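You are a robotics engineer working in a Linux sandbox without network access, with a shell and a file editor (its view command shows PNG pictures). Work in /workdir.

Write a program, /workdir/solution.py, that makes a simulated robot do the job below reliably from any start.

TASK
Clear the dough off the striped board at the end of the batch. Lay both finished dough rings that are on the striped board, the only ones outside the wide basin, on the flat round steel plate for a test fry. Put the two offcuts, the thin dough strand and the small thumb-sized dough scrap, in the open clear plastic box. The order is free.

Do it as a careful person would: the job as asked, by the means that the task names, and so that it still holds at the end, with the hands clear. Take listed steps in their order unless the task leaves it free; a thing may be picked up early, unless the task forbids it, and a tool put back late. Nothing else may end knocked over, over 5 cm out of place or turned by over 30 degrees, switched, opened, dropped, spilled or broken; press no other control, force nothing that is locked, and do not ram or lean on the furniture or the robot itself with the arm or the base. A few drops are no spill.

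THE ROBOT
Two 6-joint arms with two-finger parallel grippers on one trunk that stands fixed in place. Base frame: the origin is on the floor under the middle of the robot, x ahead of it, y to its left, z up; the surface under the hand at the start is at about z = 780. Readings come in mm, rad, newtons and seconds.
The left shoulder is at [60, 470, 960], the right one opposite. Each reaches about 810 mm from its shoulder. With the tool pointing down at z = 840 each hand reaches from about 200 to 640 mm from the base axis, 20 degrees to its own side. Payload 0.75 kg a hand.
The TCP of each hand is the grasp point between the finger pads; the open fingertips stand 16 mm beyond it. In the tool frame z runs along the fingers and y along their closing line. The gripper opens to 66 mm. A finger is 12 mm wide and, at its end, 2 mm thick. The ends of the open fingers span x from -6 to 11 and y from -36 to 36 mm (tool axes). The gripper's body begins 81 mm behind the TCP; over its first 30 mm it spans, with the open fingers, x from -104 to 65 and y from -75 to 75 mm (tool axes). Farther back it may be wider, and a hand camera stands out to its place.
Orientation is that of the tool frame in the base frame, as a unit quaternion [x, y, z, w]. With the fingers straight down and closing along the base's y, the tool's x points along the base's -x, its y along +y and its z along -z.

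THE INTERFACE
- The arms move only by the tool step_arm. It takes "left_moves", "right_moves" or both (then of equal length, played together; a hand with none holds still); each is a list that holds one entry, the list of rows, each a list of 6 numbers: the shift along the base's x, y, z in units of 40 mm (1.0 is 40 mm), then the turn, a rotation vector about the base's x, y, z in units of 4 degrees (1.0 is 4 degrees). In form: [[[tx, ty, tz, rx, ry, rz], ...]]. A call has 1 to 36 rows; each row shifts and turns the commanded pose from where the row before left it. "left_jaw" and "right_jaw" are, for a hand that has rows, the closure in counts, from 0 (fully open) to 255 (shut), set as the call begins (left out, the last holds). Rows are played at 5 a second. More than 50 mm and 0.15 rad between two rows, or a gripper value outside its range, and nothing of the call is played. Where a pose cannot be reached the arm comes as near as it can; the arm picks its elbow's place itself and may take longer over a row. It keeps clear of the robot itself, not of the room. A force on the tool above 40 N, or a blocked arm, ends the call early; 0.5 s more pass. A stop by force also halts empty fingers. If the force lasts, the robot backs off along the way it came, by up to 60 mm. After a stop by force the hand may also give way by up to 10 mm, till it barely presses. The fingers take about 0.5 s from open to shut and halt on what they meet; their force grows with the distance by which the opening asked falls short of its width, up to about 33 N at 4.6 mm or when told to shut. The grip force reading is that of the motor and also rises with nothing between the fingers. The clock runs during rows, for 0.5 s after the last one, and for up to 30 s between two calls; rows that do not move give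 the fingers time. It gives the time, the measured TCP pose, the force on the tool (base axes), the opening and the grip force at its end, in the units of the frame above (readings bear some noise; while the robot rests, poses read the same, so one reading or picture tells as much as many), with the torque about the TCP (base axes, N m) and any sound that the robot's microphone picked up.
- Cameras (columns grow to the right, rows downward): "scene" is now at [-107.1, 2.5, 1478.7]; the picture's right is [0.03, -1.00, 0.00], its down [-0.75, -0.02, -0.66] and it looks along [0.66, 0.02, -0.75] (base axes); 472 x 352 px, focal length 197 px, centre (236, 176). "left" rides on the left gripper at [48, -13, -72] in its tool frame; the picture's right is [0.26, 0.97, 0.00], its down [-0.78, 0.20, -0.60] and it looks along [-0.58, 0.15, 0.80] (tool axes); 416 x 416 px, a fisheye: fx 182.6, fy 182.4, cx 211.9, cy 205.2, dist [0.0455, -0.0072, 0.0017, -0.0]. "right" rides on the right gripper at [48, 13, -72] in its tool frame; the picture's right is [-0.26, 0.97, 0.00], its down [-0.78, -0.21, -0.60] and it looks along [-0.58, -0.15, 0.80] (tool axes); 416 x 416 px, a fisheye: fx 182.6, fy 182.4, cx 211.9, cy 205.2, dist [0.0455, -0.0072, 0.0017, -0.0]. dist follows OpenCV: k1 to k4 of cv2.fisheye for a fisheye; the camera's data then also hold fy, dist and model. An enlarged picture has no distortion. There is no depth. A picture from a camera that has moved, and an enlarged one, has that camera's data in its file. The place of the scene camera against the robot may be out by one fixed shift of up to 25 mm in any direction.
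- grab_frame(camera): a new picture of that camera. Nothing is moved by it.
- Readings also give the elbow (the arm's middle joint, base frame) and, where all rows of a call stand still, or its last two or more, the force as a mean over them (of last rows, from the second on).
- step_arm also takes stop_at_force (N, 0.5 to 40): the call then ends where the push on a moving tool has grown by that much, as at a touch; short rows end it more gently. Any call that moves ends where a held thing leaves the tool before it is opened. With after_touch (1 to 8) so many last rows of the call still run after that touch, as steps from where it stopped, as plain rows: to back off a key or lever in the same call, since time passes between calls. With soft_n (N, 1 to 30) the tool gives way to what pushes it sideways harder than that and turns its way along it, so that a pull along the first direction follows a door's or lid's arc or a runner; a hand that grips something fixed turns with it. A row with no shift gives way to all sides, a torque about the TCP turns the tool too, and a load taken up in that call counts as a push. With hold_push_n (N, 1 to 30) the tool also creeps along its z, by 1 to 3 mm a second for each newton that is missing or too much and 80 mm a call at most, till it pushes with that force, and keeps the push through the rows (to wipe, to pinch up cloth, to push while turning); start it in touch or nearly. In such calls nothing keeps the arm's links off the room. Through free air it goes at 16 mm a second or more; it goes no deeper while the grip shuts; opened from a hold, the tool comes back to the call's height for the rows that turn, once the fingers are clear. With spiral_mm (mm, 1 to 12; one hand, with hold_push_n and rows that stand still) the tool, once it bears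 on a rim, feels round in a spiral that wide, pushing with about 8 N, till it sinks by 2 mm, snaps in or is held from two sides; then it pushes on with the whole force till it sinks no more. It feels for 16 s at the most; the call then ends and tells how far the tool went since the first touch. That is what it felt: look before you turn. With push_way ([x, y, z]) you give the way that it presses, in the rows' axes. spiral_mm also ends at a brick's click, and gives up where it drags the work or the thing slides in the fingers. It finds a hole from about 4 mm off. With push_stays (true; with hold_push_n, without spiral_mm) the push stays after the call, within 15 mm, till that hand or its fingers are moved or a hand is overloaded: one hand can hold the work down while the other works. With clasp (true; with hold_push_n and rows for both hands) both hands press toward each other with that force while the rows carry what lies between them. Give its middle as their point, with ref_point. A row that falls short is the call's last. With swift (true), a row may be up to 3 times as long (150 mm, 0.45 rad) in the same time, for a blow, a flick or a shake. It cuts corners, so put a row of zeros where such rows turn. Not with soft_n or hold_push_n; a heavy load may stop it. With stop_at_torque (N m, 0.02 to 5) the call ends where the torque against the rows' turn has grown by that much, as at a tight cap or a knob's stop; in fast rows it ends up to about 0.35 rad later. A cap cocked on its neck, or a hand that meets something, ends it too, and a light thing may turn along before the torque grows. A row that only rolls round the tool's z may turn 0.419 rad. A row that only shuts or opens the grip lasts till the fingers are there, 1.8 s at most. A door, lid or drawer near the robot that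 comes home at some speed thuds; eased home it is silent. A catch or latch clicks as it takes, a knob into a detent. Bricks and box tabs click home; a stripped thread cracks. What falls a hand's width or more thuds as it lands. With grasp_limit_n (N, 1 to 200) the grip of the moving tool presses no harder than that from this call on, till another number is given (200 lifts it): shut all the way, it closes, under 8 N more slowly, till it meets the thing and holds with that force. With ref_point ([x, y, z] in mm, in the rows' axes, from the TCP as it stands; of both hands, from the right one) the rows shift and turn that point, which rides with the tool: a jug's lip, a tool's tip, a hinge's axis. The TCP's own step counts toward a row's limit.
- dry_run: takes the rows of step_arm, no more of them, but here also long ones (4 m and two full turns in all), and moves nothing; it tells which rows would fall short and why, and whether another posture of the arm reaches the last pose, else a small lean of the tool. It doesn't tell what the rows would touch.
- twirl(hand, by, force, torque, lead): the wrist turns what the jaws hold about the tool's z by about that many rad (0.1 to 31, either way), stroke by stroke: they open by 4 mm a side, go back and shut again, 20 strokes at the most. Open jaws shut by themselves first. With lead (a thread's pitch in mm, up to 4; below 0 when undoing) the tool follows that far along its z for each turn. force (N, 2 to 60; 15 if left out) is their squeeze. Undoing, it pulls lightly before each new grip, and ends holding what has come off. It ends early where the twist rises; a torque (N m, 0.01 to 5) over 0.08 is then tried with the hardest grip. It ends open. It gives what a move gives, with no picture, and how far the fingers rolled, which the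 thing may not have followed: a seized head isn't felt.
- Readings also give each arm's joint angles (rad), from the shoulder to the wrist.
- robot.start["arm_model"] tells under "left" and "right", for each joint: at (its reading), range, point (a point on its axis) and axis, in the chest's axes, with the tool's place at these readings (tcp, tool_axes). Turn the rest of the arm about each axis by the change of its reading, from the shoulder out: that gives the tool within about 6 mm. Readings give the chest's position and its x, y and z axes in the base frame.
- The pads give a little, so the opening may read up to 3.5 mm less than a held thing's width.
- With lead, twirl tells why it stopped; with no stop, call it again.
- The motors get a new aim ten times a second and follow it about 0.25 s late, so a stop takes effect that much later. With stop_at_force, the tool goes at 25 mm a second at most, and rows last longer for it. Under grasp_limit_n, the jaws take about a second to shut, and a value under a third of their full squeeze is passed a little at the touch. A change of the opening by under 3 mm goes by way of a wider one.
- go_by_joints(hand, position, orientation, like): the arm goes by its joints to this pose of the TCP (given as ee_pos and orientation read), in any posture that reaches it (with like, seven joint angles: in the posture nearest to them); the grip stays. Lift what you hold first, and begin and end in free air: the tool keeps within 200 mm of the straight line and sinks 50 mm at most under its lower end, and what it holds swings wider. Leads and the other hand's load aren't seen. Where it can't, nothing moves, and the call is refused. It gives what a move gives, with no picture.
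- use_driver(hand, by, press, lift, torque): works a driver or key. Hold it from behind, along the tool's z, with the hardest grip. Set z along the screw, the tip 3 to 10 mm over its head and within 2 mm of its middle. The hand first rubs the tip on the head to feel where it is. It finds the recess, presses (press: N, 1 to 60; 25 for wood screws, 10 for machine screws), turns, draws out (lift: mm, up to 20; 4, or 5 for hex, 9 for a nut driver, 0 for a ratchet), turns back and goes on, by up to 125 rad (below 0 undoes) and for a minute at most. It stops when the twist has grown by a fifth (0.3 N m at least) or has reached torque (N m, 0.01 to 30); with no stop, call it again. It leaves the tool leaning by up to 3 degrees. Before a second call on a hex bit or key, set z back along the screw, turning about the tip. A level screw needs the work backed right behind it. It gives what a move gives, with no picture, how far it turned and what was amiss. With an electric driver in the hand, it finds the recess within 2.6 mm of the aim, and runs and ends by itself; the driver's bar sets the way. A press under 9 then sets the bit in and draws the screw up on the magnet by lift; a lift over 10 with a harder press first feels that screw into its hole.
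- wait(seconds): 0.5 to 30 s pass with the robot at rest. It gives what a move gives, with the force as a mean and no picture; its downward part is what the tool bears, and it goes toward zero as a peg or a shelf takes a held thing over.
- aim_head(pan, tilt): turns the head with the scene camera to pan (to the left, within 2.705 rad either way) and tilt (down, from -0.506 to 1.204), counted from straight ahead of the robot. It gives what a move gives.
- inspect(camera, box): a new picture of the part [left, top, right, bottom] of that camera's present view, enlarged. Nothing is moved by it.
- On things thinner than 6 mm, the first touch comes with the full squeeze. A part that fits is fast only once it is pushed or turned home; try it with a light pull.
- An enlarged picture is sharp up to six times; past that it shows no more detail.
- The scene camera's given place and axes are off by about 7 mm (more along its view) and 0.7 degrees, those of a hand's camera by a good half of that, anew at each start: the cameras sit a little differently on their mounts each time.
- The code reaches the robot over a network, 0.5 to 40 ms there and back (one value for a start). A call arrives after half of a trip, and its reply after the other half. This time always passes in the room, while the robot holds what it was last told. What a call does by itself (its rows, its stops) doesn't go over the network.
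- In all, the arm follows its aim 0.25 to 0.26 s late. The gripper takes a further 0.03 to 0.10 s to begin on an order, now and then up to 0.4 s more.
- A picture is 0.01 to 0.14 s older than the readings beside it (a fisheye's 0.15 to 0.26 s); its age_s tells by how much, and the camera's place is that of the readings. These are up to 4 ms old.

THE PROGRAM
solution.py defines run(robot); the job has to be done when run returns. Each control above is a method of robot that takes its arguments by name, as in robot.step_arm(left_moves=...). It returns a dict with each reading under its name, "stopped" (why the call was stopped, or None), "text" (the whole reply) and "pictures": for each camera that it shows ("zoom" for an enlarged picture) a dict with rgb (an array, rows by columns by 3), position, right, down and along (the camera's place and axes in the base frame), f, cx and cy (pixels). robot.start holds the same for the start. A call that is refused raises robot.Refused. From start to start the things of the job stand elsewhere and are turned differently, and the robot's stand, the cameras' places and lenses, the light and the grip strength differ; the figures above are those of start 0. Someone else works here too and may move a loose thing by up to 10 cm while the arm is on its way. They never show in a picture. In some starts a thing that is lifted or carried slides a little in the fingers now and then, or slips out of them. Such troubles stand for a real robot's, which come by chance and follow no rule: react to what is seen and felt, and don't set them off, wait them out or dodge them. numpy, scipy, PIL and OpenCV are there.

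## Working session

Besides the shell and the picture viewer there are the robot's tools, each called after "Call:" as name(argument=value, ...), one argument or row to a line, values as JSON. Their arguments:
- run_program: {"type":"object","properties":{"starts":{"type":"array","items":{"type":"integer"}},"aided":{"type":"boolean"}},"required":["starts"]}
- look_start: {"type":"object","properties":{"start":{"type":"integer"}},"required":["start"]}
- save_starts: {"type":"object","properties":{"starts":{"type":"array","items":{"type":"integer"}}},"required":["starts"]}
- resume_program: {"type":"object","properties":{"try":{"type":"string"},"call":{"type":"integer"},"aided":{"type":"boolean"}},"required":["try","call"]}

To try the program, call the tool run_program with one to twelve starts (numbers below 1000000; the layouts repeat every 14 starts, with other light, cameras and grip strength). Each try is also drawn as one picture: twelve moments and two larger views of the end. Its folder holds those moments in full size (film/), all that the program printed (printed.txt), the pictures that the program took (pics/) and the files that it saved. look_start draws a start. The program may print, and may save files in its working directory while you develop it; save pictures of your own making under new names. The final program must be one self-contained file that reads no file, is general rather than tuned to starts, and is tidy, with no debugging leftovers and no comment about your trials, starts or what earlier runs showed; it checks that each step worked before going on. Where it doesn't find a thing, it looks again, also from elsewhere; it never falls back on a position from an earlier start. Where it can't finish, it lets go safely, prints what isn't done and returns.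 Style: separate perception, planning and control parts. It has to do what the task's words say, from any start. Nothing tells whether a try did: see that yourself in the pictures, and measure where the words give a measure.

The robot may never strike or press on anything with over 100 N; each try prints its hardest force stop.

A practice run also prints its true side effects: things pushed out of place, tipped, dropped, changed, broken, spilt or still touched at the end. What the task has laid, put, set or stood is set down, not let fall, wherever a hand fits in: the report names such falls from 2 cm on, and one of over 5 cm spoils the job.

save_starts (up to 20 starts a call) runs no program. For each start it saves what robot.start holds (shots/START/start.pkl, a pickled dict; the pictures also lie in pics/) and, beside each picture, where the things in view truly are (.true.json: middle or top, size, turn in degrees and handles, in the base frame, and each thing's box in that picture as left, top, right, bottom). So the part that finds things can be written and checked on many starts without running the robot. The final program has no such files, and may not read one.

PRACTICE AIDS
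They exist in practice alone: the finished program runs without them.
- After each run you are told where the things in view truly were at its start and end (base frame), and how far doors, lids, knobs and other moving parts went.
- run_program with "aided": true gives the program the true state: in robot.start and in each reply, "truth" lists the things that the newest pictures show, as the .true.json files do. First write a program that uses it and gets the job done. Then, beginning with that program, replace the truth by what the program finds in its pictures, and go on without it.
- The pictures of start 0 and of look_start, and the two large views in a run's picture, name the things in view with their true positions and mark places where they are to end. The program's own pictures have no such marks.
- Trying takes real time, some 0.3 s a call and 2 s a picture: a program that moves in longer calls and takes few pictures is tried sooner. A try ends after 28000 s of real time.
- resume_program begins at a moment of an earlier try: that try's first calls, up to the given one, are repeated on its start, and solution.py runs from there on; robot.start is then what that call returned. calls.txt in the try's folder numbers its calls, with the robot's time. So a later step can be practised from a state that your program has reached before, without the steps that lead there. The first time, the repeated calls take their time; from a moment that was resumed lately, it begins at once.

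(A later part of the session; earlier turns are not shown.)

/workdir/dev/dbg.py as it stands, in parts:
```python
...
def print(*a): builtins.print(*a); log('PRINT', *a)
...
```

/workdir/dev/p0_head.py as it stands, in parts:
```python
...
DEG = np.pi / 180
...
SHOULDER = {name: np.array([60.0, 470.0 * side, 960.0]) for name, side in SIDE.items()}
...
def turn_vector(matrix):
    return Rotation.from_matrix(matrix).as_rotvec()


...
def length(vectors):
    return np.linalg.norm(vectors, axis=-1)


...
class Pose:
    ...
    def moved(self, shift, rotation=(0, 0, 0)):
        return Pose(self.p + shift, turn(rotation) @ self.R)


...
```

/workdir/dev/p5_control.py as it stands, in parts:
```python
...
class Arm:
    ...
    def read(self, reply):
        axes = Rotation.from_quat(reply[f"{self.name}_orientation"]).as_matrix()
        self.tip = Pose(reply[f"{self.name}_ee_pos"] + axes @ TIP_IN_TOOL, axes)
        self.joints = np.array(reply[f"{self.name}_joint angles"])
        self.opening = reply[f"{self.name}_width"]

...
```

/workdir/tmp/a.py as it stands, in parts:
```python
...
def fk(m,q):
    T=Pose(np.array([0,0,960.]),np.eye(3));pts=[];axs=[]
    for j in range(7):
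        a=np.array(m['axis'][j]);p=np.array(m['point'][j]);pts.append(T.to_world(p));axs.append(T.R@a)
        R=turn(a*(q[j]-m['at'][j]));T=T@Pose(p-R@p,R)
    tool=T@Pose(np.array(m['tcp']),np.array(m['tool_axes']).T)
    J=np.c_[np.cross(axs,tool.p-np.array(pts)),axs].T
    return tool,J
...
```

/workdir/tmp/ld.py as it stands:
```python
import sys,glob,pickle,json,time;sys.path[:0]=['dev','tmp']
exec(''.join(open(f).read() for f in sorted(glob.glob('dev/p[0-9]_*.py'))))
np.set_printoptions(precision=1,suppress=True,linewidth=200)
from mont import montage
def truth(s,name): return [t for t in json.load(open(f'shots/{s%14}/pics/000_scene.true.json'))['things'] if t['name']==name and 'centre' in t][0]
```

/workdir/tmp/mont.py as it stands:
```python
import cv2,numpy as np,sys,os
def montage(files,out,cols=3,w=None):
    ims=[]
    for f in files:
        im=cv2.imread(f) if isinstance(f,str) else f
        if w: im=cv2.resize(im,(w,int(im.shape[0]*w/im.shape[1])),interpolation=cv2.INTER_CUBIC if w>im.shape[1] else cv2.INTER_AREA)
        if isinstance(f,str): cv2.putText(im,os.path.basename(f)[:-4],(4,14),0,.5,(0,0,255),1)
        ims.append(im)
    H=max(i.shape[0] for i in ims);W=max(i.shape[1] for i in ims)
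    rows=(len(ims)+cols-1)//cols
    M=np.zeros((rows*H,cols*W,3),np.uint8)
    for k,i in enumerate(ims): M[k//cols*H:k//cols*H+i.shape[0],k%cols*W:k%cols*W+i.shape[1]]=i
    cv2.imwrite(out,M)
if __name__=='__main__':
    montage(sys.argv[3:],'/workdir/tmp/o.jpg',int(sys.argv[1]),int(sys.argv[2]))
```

```bash
cd /workdir && grep -v '^  pic' runs/009_start1/log.txt | cut -c1-200 | head -110
```

```text
  mv l 4.5 14 [ 270.  320. 1085.] err [-2.1  1.5  2. ] [-0.7  0.1  0.2] sl [-0.5  0.3] F [9.7, -8.9, 7.3] w 66.1 0.0
  mv r 7.7 13 [ 270. -320. 1085.] err [-2.2 -0.6  1. ] [ 0.6  0.3 -0.3] sl [-0.7  0.3] F [8.2, 8.6, 4.9] w 66.1 0.0
  mv l 9.2 5 [ 270.  320. 1085.] err [ 1.   0.5 -1.5] [-0.2  0.5  0.2] sl [ 0.8 -0.5] F [-8.5, 8.2, -7.8] w 39.9 0.1
calib left [ 0.6 -0.  -0.8]
  mv l 11.0 5 [ 270.  320. 1085.] err [ 0.5 -0.2  1.5] [-0.2 -0.2 -0.5] sl [-0.9 -0.2] F [0.2, 1.5, -9.5] w 31.8 0.1
calib left [ 0.4 -0.1 -0.2]
  mv r 12.8 5 [ 270. -320. 1085.] err [ 0.8 -0.1 -1.7] [0.2 0.7 0.2] sl [ 0.8 -0.5] F [-5.4, -4.4, -2.6] w 39.9 0.0
calib right [ 0.7 -0.4 -2.9]
  mv r 14.7 5 [ 270. -320. 1085.] err [ 0.2 -0.4  2.9] [ 0.2 -0.5 -0.3] sl [-0.8 -0.2] F [4.7, 0.8, -2.1] w 31.8 0.1
calib right [ 0.7 -0.5 -2.6]
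TABLE [481.3 -71. ] [340.8 208.4] [ 270.3 -188.1] 167 rise -15.8
VIEWS [[('ring', 'board', 298, [504.0, 48.0]), ('strand', 'board', 553, [484.0, -100.0]), ('scrap', 'board', 727, [439.0, -181.0]), ('ring', 'board', 299, [423.0, 49.0])], [('ring', 'board', 114, [502
===== ring left [504.1  48.3 796. ] yaw -44 lean 11 w 21.9
  mv l 21.6 24 [505.1  47.3 912. ] err [-0.5 -0.3 -6.3] [1.  0.5 0.1] sl [-0.7  0.5] F [-25.3, 24.8, -6.3] w 38.8 0.1
locate [499.   40.6 905. ] shift [-5.6 -6.5 -0.7] twist [-0.6  2.2  0.8] level -0.2
  mv l 23.6 6 [510.7  53.9 848.7] err [ -1.3  -0.4 -17.2] [ 1.   1.4 -0. ] sl [-1.1  0.5] F [25.4, -25.3, -1.6] w 38.8 0.1
locate [503.   45.8 830.5] shift [-6.4 -7.6 -1. ] twist [-0.1  1.9  0.7] level 0.2
seen [-0.1  0.6  0. ] width 22.1 326
  mv l 24.7 2 [511.3  55.5 824. ] err [-0.9  0.6 -0.6] [ 0.2  0.  -0.1] sl [-1.   0.2] F [25.3, -24.0, -2.8] w 38.8 0.1
locate [504.   48.4 822.4] shift [-6.5 -7.6 -1. ] twist [-0.2  1.9  0.6] level -0.0
seen [ 0.2 -0.5  0. ] width 22.1 323
  mv l 25.8 2 [511.7  55.1 813.9] err [ 1.7 -1.5  6.5] [-0.6 -0.6  0.1] sl [ 1.1 -0.5] F [-5.9, 4.6, 4.4] w 38.8 0.0
locate [506.8  45.9 819.8] shift [-6.6 -7.7 -0.6] twist [-0.2  1.8  0.6] level -0.0
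seen [0. 0. 0.] width 22.2 321
  mv l 27.2 4 [511.8  55.1 801.6] err [-1.6  1.8 -2.8] [0.1 0.2 0.1] sl [ 1.1 -0.5] F [6.4, -5.3, 4.5] w 38.8 0.0
  mv l 28.0 1 [510.2  56.9 796.3] err [ 0.3 -0.1  2.2] [-0.2 -0.3 -0.1] sl [ 1.1 -0.3] F [3.9, -2.7, 12.7] w 38.8 0.0
  touch 0.9 2.2
  mv l 28.9 1 [510.5  56.8 796. ] err [ 0.1 -0.1  2.4] [-0.2 -0.3  0. ] sl [ 1.1 -0.1] F [6.3, -6.8, 16.1] w 38.8 0.0
  touch 0.8 4.6
at grasp [-1.3  1.6  0.8] width 22.2
TRUTH down dough ring [510.0, 60.0, 798.0] top 800.0 sides [14.3 17.5 14.3 17.5] z [796. 796. 796. 796.] tip [504.   49.1 797.8]
ODD 30 ['stopped in row 2 (left hand): the held thing left the tool; the commanded pose is now the measured one']
  mv l 36.7 31 [ 270.  320. 1085.] err [ 0.5 -2.6 16.4] [-1.1 -2.  -0.1] sl [-0.5  0.5] F [9.6, -8.4, 6.9] w 16.1 0.1
PRINT Looking again: the left arm was stopped: stopped in row 2 (left hand): the held thing left the tool; the commanded pose is now the measured one.
TABLE [481.3 -71.1] [340.7 208.5] [ 270.3 -188. ] 167 rise -15.8
VIEWS [[('strand', 'board', 547, [484.0, -100.0]), ('scrap', 'board', 727, [439.0, -181.0]), ('ring', 'board', 287, [425.0, 49.0])], [('ring', 'board', 158, [424.0, 54.0])], [], []] {'ring': 2, 'stran
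===== ring left [424.5  49.1 796. ] yaw -49 lean 0 w 24.7
  mv l 42.9 22 [431.1  56.8 911.6] err [-0.8  1.4 -4. ] [0.8 0.9 0.4] sl [0.2 0.5] F [-20.6, 21.5, -5.6] w 41.3 0.0
locate [425.   52.8 909. ] shift [-5.3 -5.4  1.3] twist [-0.5  1.8  0.4] level -0.5
  mv l 44.9 7 [429.8  54.5 845.7] err [-0.1  0.9 -4.9] [0.1 0.3 0.1] sl [0.8 0.3] F [5.2, -4.5, 5.9] w 41.3 0.1
locate [423.8  48.7 843.1] shift [-5.9 -6.7  2.3] twist [-0.5  1.8  0.2] level -0.3
seen [ 0.  -0.7  0. ] width 25.0 337
  mv l 46.2 3 [430.5  55.1 819.7] err [-0.7  0.6 -4.7] [ 0.3  0.3 -0.1] sl [0.7 0.5] F [1.7, -1.7, 5.1] w 41.3 0.0
locate [423.   49.  816.7] shift [-6.7 -6.7  1.6] twist [-0.7  1.8 -0. ] level -0.2
seen [ 0.1 -0.1  0. ] width 24.8 331
  mv l 47.2 2 [431.3  55.  810.4] err [-1.2  1.2 -5.6] [0.6 0.4 0.1] sl [0.5 0.5] F [-1.9, 2.7, 4.2] w 41.3 0.1
locate [423.6  49.1 807.4] shift [-6.5 -7.1  2.6] twist [-0.7  1.6 -0.1] level 0.1
seen [-0.4  0.2  0. ] width 24.8 339
  mv l 48.3 2 [430.7  55.6 797.4] err [-0.4  0.7 -0.9] [ 0.1 -0.  -0. ] sl [1.1 0.3] F [3.3, -4.2, 13.7] w 40.9 0.1
  mv l 49.0 1 [430.3  56.2 793.9] err [-0.  -0.   2.4] [-0.1  0.2 -0. ] sl [1.1 0.5] F [2.0, -3.0, 13.0] w 40.9 0.1
  touch 3.0 2.4
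  mv l 49.7 1 [430.3  56.2 793.8] err [ 0.2 -0.1  2.5] [-0.  -0.1 -0.3] sl [1.1 0.5] F [3.3, -3.2, 17.0] w 40.9 0.0
  touch 3.0 4.9
at grasp [-0.2  0.5  3. ] width 24.8
TRUTH down dough ring [430.0, 60.0, 798.0] top 800.0 sides [15.  18.  19.3 12.6] z [796. 796. 796. 796.] tip [424.  49. 799.]
  mv l 51.2 4 [430.5  56.1 796.3] err [-3.1 -4.6 -0.1] [-0.6  0.1 -0.2] sl [1.1 0.5] F [0.3, -4.7, 15.1] w 18.5 1.9
TRUTH shut dough ring [427.0, 56.0, 798.0] top 800.0 sides [14.5 18.2 10.  22.7] z [796. 800. 800. 800.] tip [420.9  44.5 798.9]
  mv l 52.8 5 [427.4  51.5 826.4] err [  3.8   4.  -11.1] [ 0.6 -0.   0.4] sl [-1.1 -0.5] F [5.2, -6.1, -6.5] w 18.2 0.0
TRUTH carry dough ring [431.0, 60.0, 817.0] top 819.0 sides [13.6 18.7 10.7 21.9] z [815. 818. 819. 819.] tip [424.7  48.4 817.9]
held area 140.0
  mv l 57.7 22 [323.2 223.6 826.4] err [2.3 1.1 7.1] [-0.4 -0.4 -0. ] sl [-0.1  0.5] F [10.7, -11.2, -3.4] w 18.2 0.0
TRUTH carry dough ring [325.0, 229.0, 835.0] top 837.0 sides [14.9 18.5 10.6 23.3] z [833. 837. 837. 837.] tip [319.  217.6 836.1]
held area 105.25
again [-1.2 -0.5  0. ] 0.0
  mv l 59.1 4 [323.2 223.6 801.4] err [0.8 1.1 3.6] [-0.3 -0.3  0.1] sl [1.1 0.2] F [1.6, -1.4, 5.5] w 18.2 0.1
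  mv l 60.4 4 [323.2 223.6 785.4] err [-1.3  0.7  0.4] [ 0.  -0.4  0.1] sl [ 1.1 -0. ] F [2.8, -2.4, 6.6] w 18.2 0.1
  mv l 61.1 1 [321.9 224.3 783.2] err [ 0. -0.  1.] [-0.  -0.1 -0. ] sl [1.1 0.3] F [5.6, -2.8, 17.2] w 17.8 0.0
  touch 2.9 1.0
  mv l 61.9 1 [321.9 224.3 781.7] err [0.1 0.  2.4] [-0.2  0.1 -0.2] sl [1.1 0.5] F [3.0, -3.0, 22.9] w 17.8 0.1
  touch 2.8 3.4
TRUTH set dough ring [321.0, 229.0, 786.0] top 788.0 sides [14.5 19.8 11.3 22.7] z [784. 788. 788. 788.] tip [315.5 217.3 786.8]
  mv l 64.2 4 [322.  224.3 784.1] err [0.4 0.7 0.6] [0.1 0.1 0. ] sl [1.1 0.5] F [-2.0, 3.3, 0.0] w 31.1 0.0
  mv l 66.5 9 [322.4 225.1 861.4] err [-1.4  0.8 -4.3] [-0.  -0.1  0.3] sl [-1.1 -0.5] F [-1.5, 1.9, -10.0] w 31.1 0.0
TRUTH left dough ring [321.0, 228.0, 786.0] top 788.0 sides [14.8 14.9 14.4 21.9] z [788. 788. 788. 788.] tip [314.5 218.8 859.7]
  mv l 70.3 16 [ 270.  320. 1085.] err [-1.4  0.1  1.1] [-0.  -0.3 -0.2] sl [-0.8 -0.5] F [1.1, -2.8, -7.9] w 31.1 0.0
TABLE [484.2 -69.8] [340.3 207.5] [ 270.1 -188.2] 167 rise -15.9
VIEWS [[('strand', 'board', 532, [487.0, -99.0]), ('scrap', 'board', 731, [441.0, -179.0])], [('ring', 'plate', 256, [315.0, 217.0]), ('ring', 'cloth', 136, [257.0, 310.0])], [], [('ring', 'plate', 24
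===== ring left [257.4 309.8 780. ] yaw -49 lean 0 w 19.1
  mv l 74.4 11 [263.9 316.9 908.4] err [ 0.7 -0.3 -1.3] [-0.1  0.2  0.5] sl [0.8 0.5] F [2.4, -0.5, 7.5] w 36.0 0.0
locate [265.1 305.  900.5] shift [  0.5 -11.6  -6.6] twist [ 0.2  1.  -0.4] level 0.8
  mv l 76.6 7 [256.9 321.4 837.6] err [ 0.8  0.3 -1.3] [ 0.4  0.  -0.4] sl [0.7 0.5] F [1.8, -1.8, 7.8] w 36.0 0.0
locate failed
seen [ 6.5 -6.6  0. ] width 18.3 216
  mv l 78.3 4 [263.3 314.8 812.6] err [-2.1 -0.2 -2.2] [-0.1  0.4  0.1] sl [ 0.8 -0.3] F [-5.4, 3.6, 4.2] w 36.0 0.0
locate failed
seen [1.3 0.2 0. ] width 20.5 257
  mv l 80.2 2 [264.7 315.  802.6] err [-1.6  1.4 -2.2] [0.4 0.5 0.1] sl [0.7 0.4] F [1.0, -2.9, 5.1] w 37.1 0.0
locate failed
seen [ 0.7 -0.5  0. ] width 20.6 271
  mv l 81.5 3 [265.3 314.5 790.6] err [-0.3  0.7  3. ] [ 0.2  0.2 -0.2] sl [1.1 0.5] F [-4.7, 3.2, 24.4] w 37.1 0.1
  mv l 82.2 1 [265.  315.2 791.1] err [-0.3  0.4 -2.3] [ 0.2  0.2 -0.2] sl [0.6 0.5] F [0.2, 1.1, 17.2] w 37.4 0.0
  touch 2.2 0.0
  mv l 82.9 1 [264.6 315.6 786.3] err [ 0.5 -0.  -2.8] [-0.  -0.1  0. ] sl [0.6 0.4] F [1.5, -0.9, 14.8] w 37.1 0.2
  touch -3.1 0.0
  mv l 83.6 1 [265.2 315.6 781. ] err [ 0.2  0.2 -1. ] [-0.   0.   0.3] sl [0.9 0.5] F [1.2, 1.7, 26.8] w 37.1 0.1
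  touch -6.6 0.0
at grasp [ 0.   1.2 -6.6] width 20.6
TRUTH down dough ring [268.0, 316.0, 782.0] top 785.0 sides [13.9 19.2 13.9 20.8] z [784. 784. 781. 784.] tip [265.9 304.1 773.4]
ODD 84 ['stopped in row 1 (left hand): the force on the tool passed its limit at 40 N (the readings are from after the stop); the commanded pose is now the measured one']
  mv l 88.8 19 [ 270.  320. 1085.] err [ 4.9 -2.6  1.6] [ 0.2 -1.1 -0.2] sl [0.7 0.2] F [-9.2, 6.0, -10.0] w 25.9 0.0
PRINT Looking again: the left arm was stopped: stopped in row 1 (left hand): the force on the tool passed its limit at 40 N (the readings are from after the stop); the commanded pose is now the measur
TABLE [485.  -71.2] [339.8 194.3] [ 270.4 -188.2] 167 rise -15.8
VIEWS [[('strand', 'board', 546, [488.0, -101.0]), ('scrap', 'board', 723, [442.0, -180.0])], [('ring', 'plate', 236, [314.0, 210.0]), ('ring', 'cloth', 252, [262.0, 307.0])], [], []] {'ring': 1, 'str
===== ring left [262.6 307.5 780. ] yaw -39 lean 0 w 18.7
  mv l 92.7 11 [262.1 319.1 917.6] err [ 2.1 -0.4  1.1] [ 0.1 -0.4  0.6] sl [1.1 0.5] F [2.8, -0.1, 7.1] w 36.0 0.0
locate failed
  mv l 95.0 8 [262.1 319.1 837.6] err [0.2 0.4 0.7] [-0.2 -0.1 -0.6] sl [1.1 0.4] F [2.0, -2.1, 7.4] w 36.0 0.0
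locate failed
seen [ 6.3 -5.4  0. ] width 18.2 364
  mv l 96.4 4 [268.3 313.7 812.6] err [-0.6  0.1 -0.7] [-0.1  0.3  0.3] sl [ 1.  -0.5] F [-9.0, 9.0, 3.2] w 36.0 0.1
```

```bash
cd /workdir && cat > tmp/v.py <<'EOF'
import pickle,cv2,sys,glob
sys.path.insert(0,'tmp')
from mont import montage
ims=[];run=glob.glob(f'runs/{sys.argv[1]}')[0]
for i,e in enumerate(pickle.load(open(f'{run}/rec.pkl','rb'))):
    if e['tag'] in sys.argv[4:] or str(i) in sys.argv[4:]:
        for f in glob.glob(f'{run}/pics/{i:03d}_*.png'):
            im=cv2.imread(f);cv2.putText(im,f"{i} {e['tag'] or ''}",(4,28),0,1,(0,0,255),2);ims.append(im)
montage(ims,'tmp/o.jpg',int(sys.argv[2]),int(sys.argv[3]))
EOF
python tmp/v.py 009_start1 7 220 down shut carry set left
```

```text
(no output)
```

View /workdir/tmp/o.jpg

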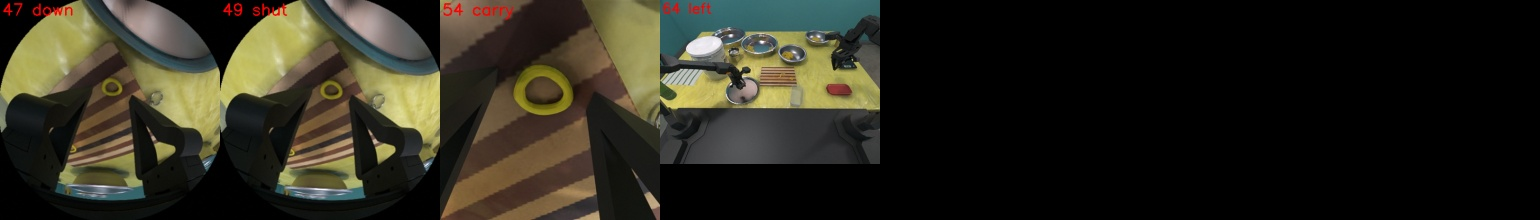

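```bash
cd /workdir && cat > tmp/rec.py <<'EOF'
import pickle,glob,cv2,os
def load(pat):
    run=sorted(glob.glob(f'runs/{pat}'))[-1];R=pickle.load(open(f'{run}/rec.pkl','rb'))
    files=sorted([f for f in glob.glob(f'{run}/pics/*.png') if not os.path.basename(f).startswith('000')],key=lambda f:int(os.path.basename(f).split('_')[0]))
    k=0
    for c in R[0]['reply']['pictures']: R[0]['reply']['pictures'][c]['file']=f'{run}/pics/000_{c}.png'
    for e in R[1:]:
        for c,p in e['reply']['pictures'].items():
            if k<len(files): p['file']=e['file']=files[k];assert c in files[k],(c,files[k])
            k+=1
    if k!=len(files): print('pictures',k,'files',len(files))
    return R
def data(e):
    p=dict(list(e['reply']['pictures'].values())[0]);p['rgb']=cv2.imread(p['file'])[...,::-1].copy();return p
EOF
cat > tmp/v.py <<'EOF'
import cv2,sys
sys.path.insert(0,'tmp')
from mont import montage
from rec import load
ims=[]
for run in sys.argv[1].split(','):
  for i,e in enumerate(load(run)):
    if (e['tag'] in sys.argv[4:] or str(i) in sys.argv[4:]) and 'file' in e:
        im=cv2.imread(e['file']);cv2.putText(im,f"{i} {e['tag'] or ''}",(4,28),0,1,(0,0,255),2);ims.append(im)
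montage(ims,'tmp/o.jpg',min(len(ims),int(sys.argv[2])),int(sys.argv[3]))
EOF
python tmp/v.py 009_start1 6 240 down shut carry set left;  grep -v '^  pic' runs/009_start1/log.txt | cut -c1-180 | sed -n '/===== strand/,$p' | grep -v locate
```

```text
===== strand right [488.4 -96.5 796. ] yaw -9 lean 0 w 5.7
  mv r 130.6 21 [488.4 -96.5 911. ] err [ 1.7  0.1 -7.7] [-0.7  1.4 -0.1] sl [-1.1  0.5] F [-22.4, -21.0, -4.4] w 36.0 0.0
  mv r 133.0 7 [494.4 -81.7 845.2] err [ -3.1  -1.2 -22.6] [-1.4  2.4 -0.1] sl [-1.1  0.5] F [24.7, 20.9, -3.0] w 23.1 0.1
seen [0.  0.1 0. ] width 5.7 421
  mv r 134.2 2 [495.  -83.3 820.5] err [-0.1  0.1  0.7] [ 0.  -0.1  0. ] sl [-1.   0.3] F [20.4, 18.4, -2.8] w 23.1 0.1
seen [-0.  -0.1  0. ] width 5.7 396
  mv r 135.4 2 [495.  -83.  810.9] err [ 1.1 -0.8  3.5] [ 0.2 -0.8 -0.2] sl [ 1.1 -0.5] F [2.7, 4.0, 5.7] w 23.1 0.1
seen [-0.1 -0.3  0. ] width 5.6 385
  mv r 136.9 4 [495.  -83.1 798.3] err [ 0.1 -0.3 -2.6] [-0.   0.1  0.2] sl [ 0.9 -0.5] F [-17.4, -18.2, 2.4] w 22.8 0.0
  mv r 137.6 1 [495.1 -83.4 793.2] err [0.3 0.2 2.3] [ 0.2 -0.  -0.1] sl [1.1 0.2] F [1.5, 1.6, 12.1] w 22.8 0.1
  touch 1.2 2.3
  mv r 138.3 1 [495.4 -83.2 793. ] err [ 0.2 -0.   2.4] [-0.  -0.1 -0. ] sl [1.1 0.5] F [11.7, 11.5, 16.3] w 22.8 0.0
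  touch 1.1 4.7
at grasp [ 0.6 -0.1  1.1] width 5.6
TRUTH down dough strand [495.0, -92.0, 798.0] top 800.0 sides [20.9 70.   4.  84.6] z [798. 798. 798. 798.] tip [488.3 -96.8 797.6]
  mv r 139.8 4 [495.6 -83.2 795.4] err [ 0.4 -0.1 -0.1] [ 0.1 -0.1  0.1] sl [1.1 0.3] F [9.7, 7.6, 15.7] w 2.8 2.7
TRUTH shut dough strand [495.0, -91.0, 798.0] top 801.0 sides [19.9 70.1  4.  84.1] z [798. 798. 798. 798.] tip [488.7 -96.9 797.5]
ODD 142 ['stopped in row 6 (right hand): the held thing left the tool; the commanded pose is now the measured one']
  mv r 147.4 27 [ 270. -320. 1085.] err [ -6.4  -5.1 -14.3] [-0.3  0.9 -0.2] sl [-0.  -0.5] F [5.4, 6.2, 0.9] w 2.1 1.5
PRINT Looking again: the right arm was stopped: stopped in row 6 (right hand): the held thing left the tool; the commanded pose is now the measured one.
TABLE [486.4 -72.9] [344.5 189. ] [ 270.6 -188.1] 167 rise -15.9
VIEWS [[('scrap', 'board', 725, [443.0, -181.0])], [('ring', 'plate', 239, [322.0, 177.0]), ('scrap', 'cloth', 232, [260.0, 298.0])], [], []] {'ring': 1, 'strand': 1, 'scrap': 1}
===== scrap right [ 442.7 -180.5  796. ] yaw 57 lean 0 w 27.5
  mv r 152.4 18 [ 450.  -167.   908.9] err [-1.9 -2.7 -5.1] [-0.2  0.8 -0.1] sl [ 1.  -0.5] F [-14.3, -11.3, -2.3] w 44.1 0.1
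  mv r 154.1 5 [ 449.5 -165.4  857.4] err [-1.6 -1.  -2.1] [-0.4  0.4  0.1] sl [0.9 0.5] F [2.5, 2.0, 4.9] w 44.1 0.0
seen [ 1.  -0.3  0. ] width 22.9 653
  mv r 155.4 3 [ 450.7 -166.6  832.4] err [-1.1 -0.8 -2.4] [ 0.1 -0.1  0.1] sl [ 1.1 -0.2] F [1.4, 2.1, 5.8] w 40.2 0.0
seen [-0.   0.3  0. ] width 22.4 680
  mv r 156.5 2 [ 451.  -166.8  822.6] err [-0.1 -0.2 -2.6] [-0.2  0.3 -0.3] sl [ 0.7 -0.3] F [-9.9, -7.9, 3.6] w 40.2 0.0
seen [-0.6  0.4  0. ] width 21.9 693
  mv r 158.2 5 [ 450.8 -166.   797.9] err [-1.8 -0.7 -2.7] [-0.6  0.4  0.1] sl [0.8 0.5] F [-0.5, -1.0, 8.8] w 39.9 0.0
  mv r 158.9 1 [ 449.  -166.8  792.8] err [0.4 0.1 2.3] [ 0.1 -0.2  0.2] sl [1.1 0.4] F [6.2, 3.0, 17.4] w 40.2 0.1
  touch 1.1 2.3
  mv r 159.6 1 [ 449.3 -166.7  792.6] err [ 0.  -0.   2.6] [ 0.2 -0.1  0. ] sl [1.1 0.3] F [5.3, 1.8, 20.6] w 40.2 0.6
  touch 1.2 4.9
at grasp [-1.4 -0.7  1.2] width 21.9
TRUTH down dough scrap [452.0, -171.0, 804.0] top 813.0 sides [26.5 12.8 24.5 21.8] z [805. 804. 800. 804.] tip [ 441.7 -180.7  797.2]
  mv r 161.1 4 [ 449.4 -166.7  795.1] err [-2.4  4.9 -0. ] [0.5 0.  0.2] sl [1.1 0.3] F [-0.9, 1.8, 18.6] w 17.5 3.5
TRUTH shut dough scrap [449.0, -163.0, 804.0] top 814.0 sides [32.7 11.2 24.2 15.8] z [807. 804. 805. 806.] tip [ 439.3 -175.8  797.2]
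  mv r 163.2 8 [ 447.  -161.8  862.9] err [ 1.1 -1.9 -9. ] [-0.3  0.3  0.1] sl [-1.1 -0.5] F [5.1, 4.5, -7.6] w 16.4 0.4
TRUTH carry dough scrap [451.0, -166.0, 863.0] top 872.0 sides [34.  11.2 25.1 15.3] z [865. 862. 864. 864.] tip [ 440.4 -177.7  856. ]
held area 220.0
ODD 165 ['stopped in row 3 (right hand): the held thing left the tool; the commanded pose is now the measured one']
  mv r 168.9 20 [ 270. -320. 1085.] err [  0.8  -2.8 -10. ] [-0.5  0.7 -1. ] sl [-1.1 -0.5] F [9.7, 7.6, 5.2] w 16.4 1.0
PRINT Looking again: the right arm was stopped: stopped in row 3 (right hand): the held thing left the tool; the commanded pose is now the measured one.
PRINT Not done: 1 ring not seen at the plate.
PRINT Not done: 1 strand not seen at the box.
PRINT Not done: 1 scrap not seen at the box.
cpu 16.725468299000003
```

View /workdir/tmp/o.jpg

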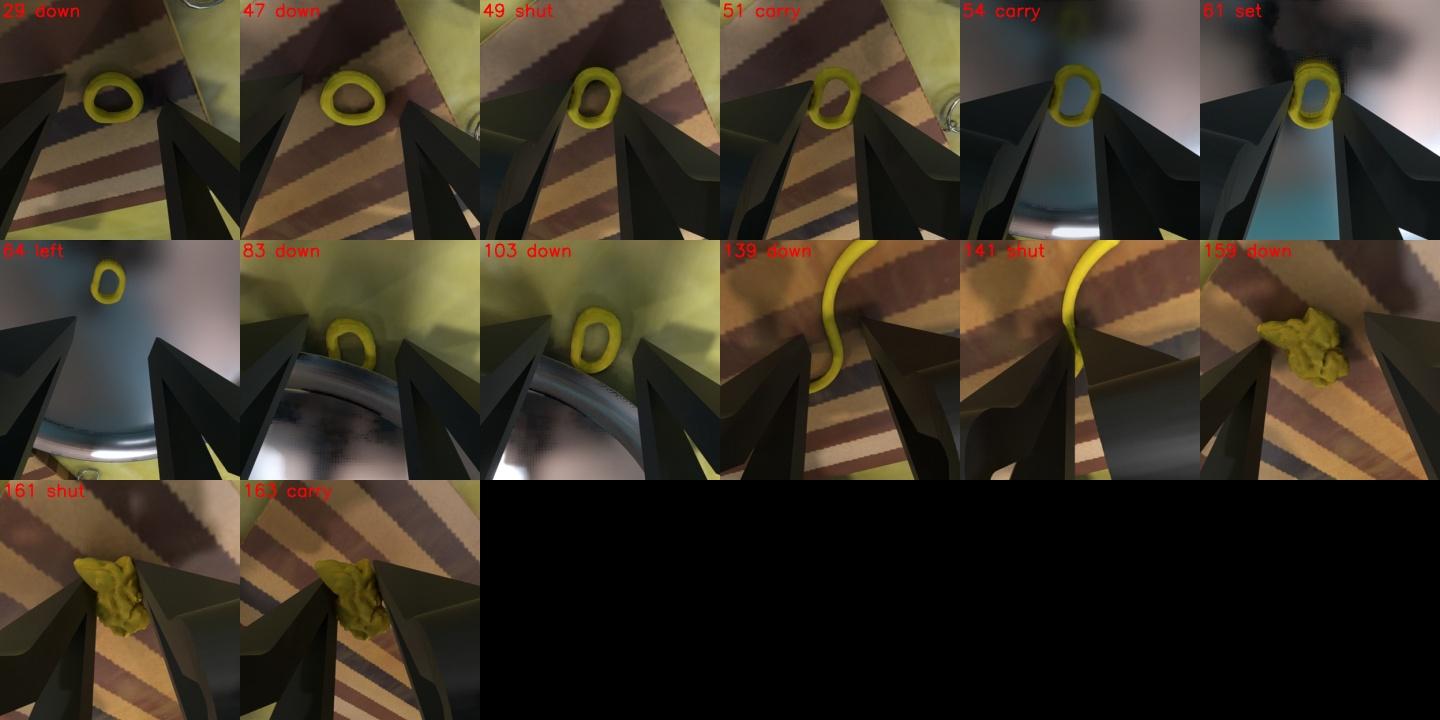

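```bash
cd /workdir && cat > tmp/c.py <<'EOF'
exec(open('tmp/a.py').read().split('for s in')[0])
from rec import load
R=load('009_start1');M=R[0]['reply']['arm_model']
for h in ('left','right'):
    r=R[0]['reply'];P=lambda r:Pose(np.array(r[h+'_ee_pos']),Rotation.from_quat(r[h+'_orientation']).as_matrix())
    cmd=P(r);rows=[];anch=0
    for i,e in enumerate(R):
        if e['name']!='step_arm' or h+'_moves' not in e['kw']: continue
        r=e['reply']
        for row in e['kw'][h+'_moves'][0]: cmd=cmd.moved(np.array(row[:3])*40,np.array(row[3:])*4*DEG)
        m=P(r)
        if r['stopped']: cmd=m;anch+=1
        q=np.array(r[h+'_joint angles']);J=fk(M[h],q)[1]
        lag=np.linalg.pinv(J)@np.r_[cmd.p-m.p,turn_vector(cmd.R@m.R.T)]
        tau=J.T@np.r_[r[h+'_wrist_force'],np.array(r[h+'_wrist_torque'])*1000]/1000
        if m.p[2]>825: print(h[0],i,anch,'r %.0f'%length((m.p-SHOULDER[h])[:2]),'q',q[[1,3]]/DEG,'lag',lag[[0,1,3,4,5,6]]/DEG,'tau',tau[[0,1,3,4,5,6]])
EOF
python tmp/c.py | cut -c1-150
```

```text
l 2 0 r 258 q [-18.79 101.18] lag [ 0.48 -0.79  1.24 -0.65 -0.5   0.24] tau [ 0.33 -0.32 -4.58  0.21 -2.92  0.09]
l 5 0 r 261 q [-17.82 101.13] lag [ 1.07  0.59  0.36 -1.1  -0.84  0.64] tau [-0.45  0.71  4.52 -0.29  2.61 -0.02]
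l 7 0 r 261 q [-18.22 100.78] lag [ 1.13 -1.18  0.62 -1.13 -0.88  1.16] tau [-0.31  2.07  2.63 -0.15 -0.16 -0.04]
l 18 0 r 613 q [53.69 30.88] lag [ 0.34  1.09 -2.23 -0.71  0.91  0.22] tau [-0.34  4.99  7.84 -0.16  6.97  0.02]
l 20 0 r 612 q [53.4  45.78] lag [ 0.22 -2.15  0.16 -1.04 -0.38  0.52] tau [ 0.73 -2.73 -7.87  0.13 -6.63  0.02]
l 22 0 r 611 q [52.08 50.08] lag [ 0.16 -2.05 -0.13 -0.93 -0.33  0.53] tau [ 0.36 -2.18 -7.73  0.14 -6.35 -0.  ]
l 24 0 r 614 q [52.43 50.08] lag [ 0.21  0.73 -0.81 -1.02 -0.17  0.81] tau [ 0.41 -1.48  0.73  0.14  1.54 -0.03]
l 31 1 r 261 q [-20.23  99.69] lag [-0.5  -1.67  3.23  0.02 -0.91 -0.48] tau [ 0.35 -0.13 -4.3   0.31 -2.96 -0.03]
l 36 1 r 556 q [44.98 46.29] lag [ 0.16 -0.1   1.62 -0.06 -0.92 -0.49] tau [0.49 3.9  7.54 0.07 5.66 0.03]
l 38 1 r 558 q [46.81 55.69] lag [ 0.28  1.11  0.28 -0.24 -0.1  -0.06] tau [-0.49 -3.67 -3.24 -0.1  -1.07 -0.01]
l 40 1 r 557 q [48.47 57.52] lag [ 0.28  1.18  0.19 -0.29 -0.18  0.07] tau [-0.09 -2.82 -1.84  0.07 -0.17  0.01]
l 50 1 r 558 q [48.7  57.18] lag [ 0.02 -1.5  -0.2  -0.17  0.14 -0.23] tau [ 0.08  2.27 -0.68  0.15 -1.9   0.04]
l 53 1 r 363 q [ 12.72 116.71] lag [ 0.05  0.06  0.95 -0.41 -1.5   0.37] tau [ 0.36 -0.12 -4.86  0.06 -2.7  -0.03]
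l 63 1 r 359 q [  9.4  115.91] lag [ 0.14  0.08 -0.07 -0.09 -0.74 -0.16] tau [-0.07  3.48  3.09 -0.09  0.23 -0.06]
l 66 1 r 259 q [-19.82 102.22] lag [-0.13 -1.72  2.41 -0.2  -1.13 -0.13] tau [ 0.41  2.08  1.67  0.4  -0.78  0.02]
l 71 1 r 258 q [-13.41 131.78] lag [ 0.56  1.93  1.84 -0.72 -1.91  0.08] tau [-0.32 -1.72 -2.48 -0.2  -0.18  0.05]
l 73 1 r 249 q [ -4.81 139.8 ] lag [ 0.2   2.82  1.23 -0.5  -2.35  0.4 ] tau [ 0.19 -1.9  -2.4  -0.11 -0.21 -0.1 ]
l 75 1 r 256 q [  0.97 139.8 ] lag [ 0.43  3.13  0.08 -1.   -2.05  0.88] tau [ 0.2   0.1   2.31 -0.07  1.6  -0.08]
l 85 2 r 266 q [-18.28 100.9 ] lag [-0.15 -0.06 -0.22  0.2   0.67  0.46] tau [ 0.13  0.8   4.5   0.13  1.95 -0.01]
l 90 2 r 256 q [-14.61 130.52] lag [ 0.1   0.37  0.31  0.58  0.26 -0.55] tau [-0.43 -1.57 -2.4  -0.25 -0.19  0.02]
l 92 2 r 254 q [ -4.53 138.88] lag [0.14 0.7  0.13 0.51 0.29 0.11] tau [ 0.13 -1.84 -2.45 -0.   -0.26 -0.01]
l 94 2 r 262 q [  1.6  138.71] lag [ 0.25  0.54 -0.84  0.25  0.33  0.12] tau [-0.57  1.16  5.13 -0.13  2.83  0.1 ]
l 105 3 r 263 q [-18.91 101.01] lag [-0.26 -0.04 -0.39  0.08  0.56  0.2 ] tau [ 0.27  1.12  4.95  0.16  1.95 -0.  ]
l 110 3 r 266 q [-13.01 128.51] lag [ 0.39  0.23  0.72  0.06 -0.18  0.13] tau [-0.42 -1.76 -2.38 -0.37 -0.06  0.03]
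l 112 3 r 262 q [ -3.21 137.51] lag [0.22 0.74 0.18 0.16 0.19 0.26] tau [-0.21 -2.02 -2.29 -0.17 -0.12 -0.03]
l 114 3 r 272 q [  3.21 136.59] lag [ 0.24  0.41 -0.4   0.18 -0.23  0.56] tau [-0.19  1.09  4.89 -0.24  2.71 -0.09]
l 123 4 r 262 q [-19.48 100.78] lag [-0.19 -0.73 -0.15 -0.04  0.37 -0.16] tau [ 0.29  1.43  3.93  0.33  1.15 -0.04]
r 3 0 r 258 q [-18.62 101.3 ] lag [ 0.38 -1.09  1.23 -0.77 -0.47  0.01] tau [ 0.48 -0.06 -3.79  0.36 -2.78  0.08]
r 10 0 r 261 q [-17.82 101.13] lag [ 0.9   0.4   0.42 -1.26 -0.89  0.94] tau [-0.08  0.17  2.37  0.    1.84 -0.04]
r 12 0 r 260 q [-18.51 100.73] lag [ 0.86 -1.19  0.73 -1.09 -0.93  0.67] tau [-0.52  1.25  0.04 -0.31 -0.76 -0.02]
r 128 0 r 572 q [54.37 29.39] lag [ 0.47  0.61 -1.64 -0.71  1.    0.47] tau [-0.7   3.29  5.94 -0.32  5.63 -0.02]
r 130 0 r 580 q [53.23 47.1 ] lag [ 0.56 -2.84  0.71 -1.3  -0.54  0.8 ] tau [-0.51 -1.72 -6.82 -0.28 -5.97 -0.02]
r 132 0 r 582 q [51.39 50.99] lag [ 0.41 -2.65  0.48 -1.27 -0.36  0.83] tau [ 0.12 -1.24 -5.86 -0.02 -4.93 -0.01]
r 134 0 r 583 q [51.62 52.08] lag [ 0.29  0.32 -0.31 -0.82  0.3   0.47] tau [ 0.67 -3.47 -2.58  0.06 -0.58 -0.  ]
r 142 1 r 582 q [51.51 50.19] lag [0. 0. 0. 0. 0. 0.] tau [-0.36 -1.47  0.19 -0.24  1.17 -0.02]
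r 143 1 r 252 q [-20.28 105.71] lag [ 0.49 -1.37  1.36 -0.87 -0.41  0.28] tau [ 0.46  0.3  -2.16  0.28 -2.08  0.02]
r 148 1 r 493 q [29.51 74.48] lag [ 0.6  -0.02  0.23 -1.23 -0.49  0.6 ] tau [-0.1   1.4   5.16 -0.09  3.17  0.02]
r 150 1 r 495 q [32.49 78.9 ] lag [ 0.53  0.07  1.   -1.19 -1.26  0.87] tau [ 0.07 -2.25 -1.92 -0.08 -0.2  -0.06]
r 152 1 r 495 q [34.21 81.19] lag [ 0.29  0.51  0.17 -1.24 -0.48  1.11] tau [ 0.41 -2.68 -1.93  0.08 -0.05 -0.02]
r 154 1 r 496 q [35.41 81.07] lag [ 0.33  0.1   0.09 -1.3  -1.1   0.9 ] tau [-0.08  0.22  3.68  0.03  2.95  0.  ]
r 162 1 r 496 q [32.77 78.72] lag [ 0.27 -2.33  0.4  -1.47 -0.64  1.13] tau [ 0.14  2.7  -0.4   0.14 -1.78  0.04]
r 165 2 r 485 q [30.31 82.28] lag [0. 0. 0. 0. 0. 0.] tau [-0.32  1.55  5.17 -0.25  2.93 -0.04]
r 166 2 r 259 q [-19.19 103.88] lag [ 0.04 -1.89  1.45  0.13  0.01 -0.36] tau [ 0.22 -0.22 -4.17  0.08 -2.96 -0.04]
```

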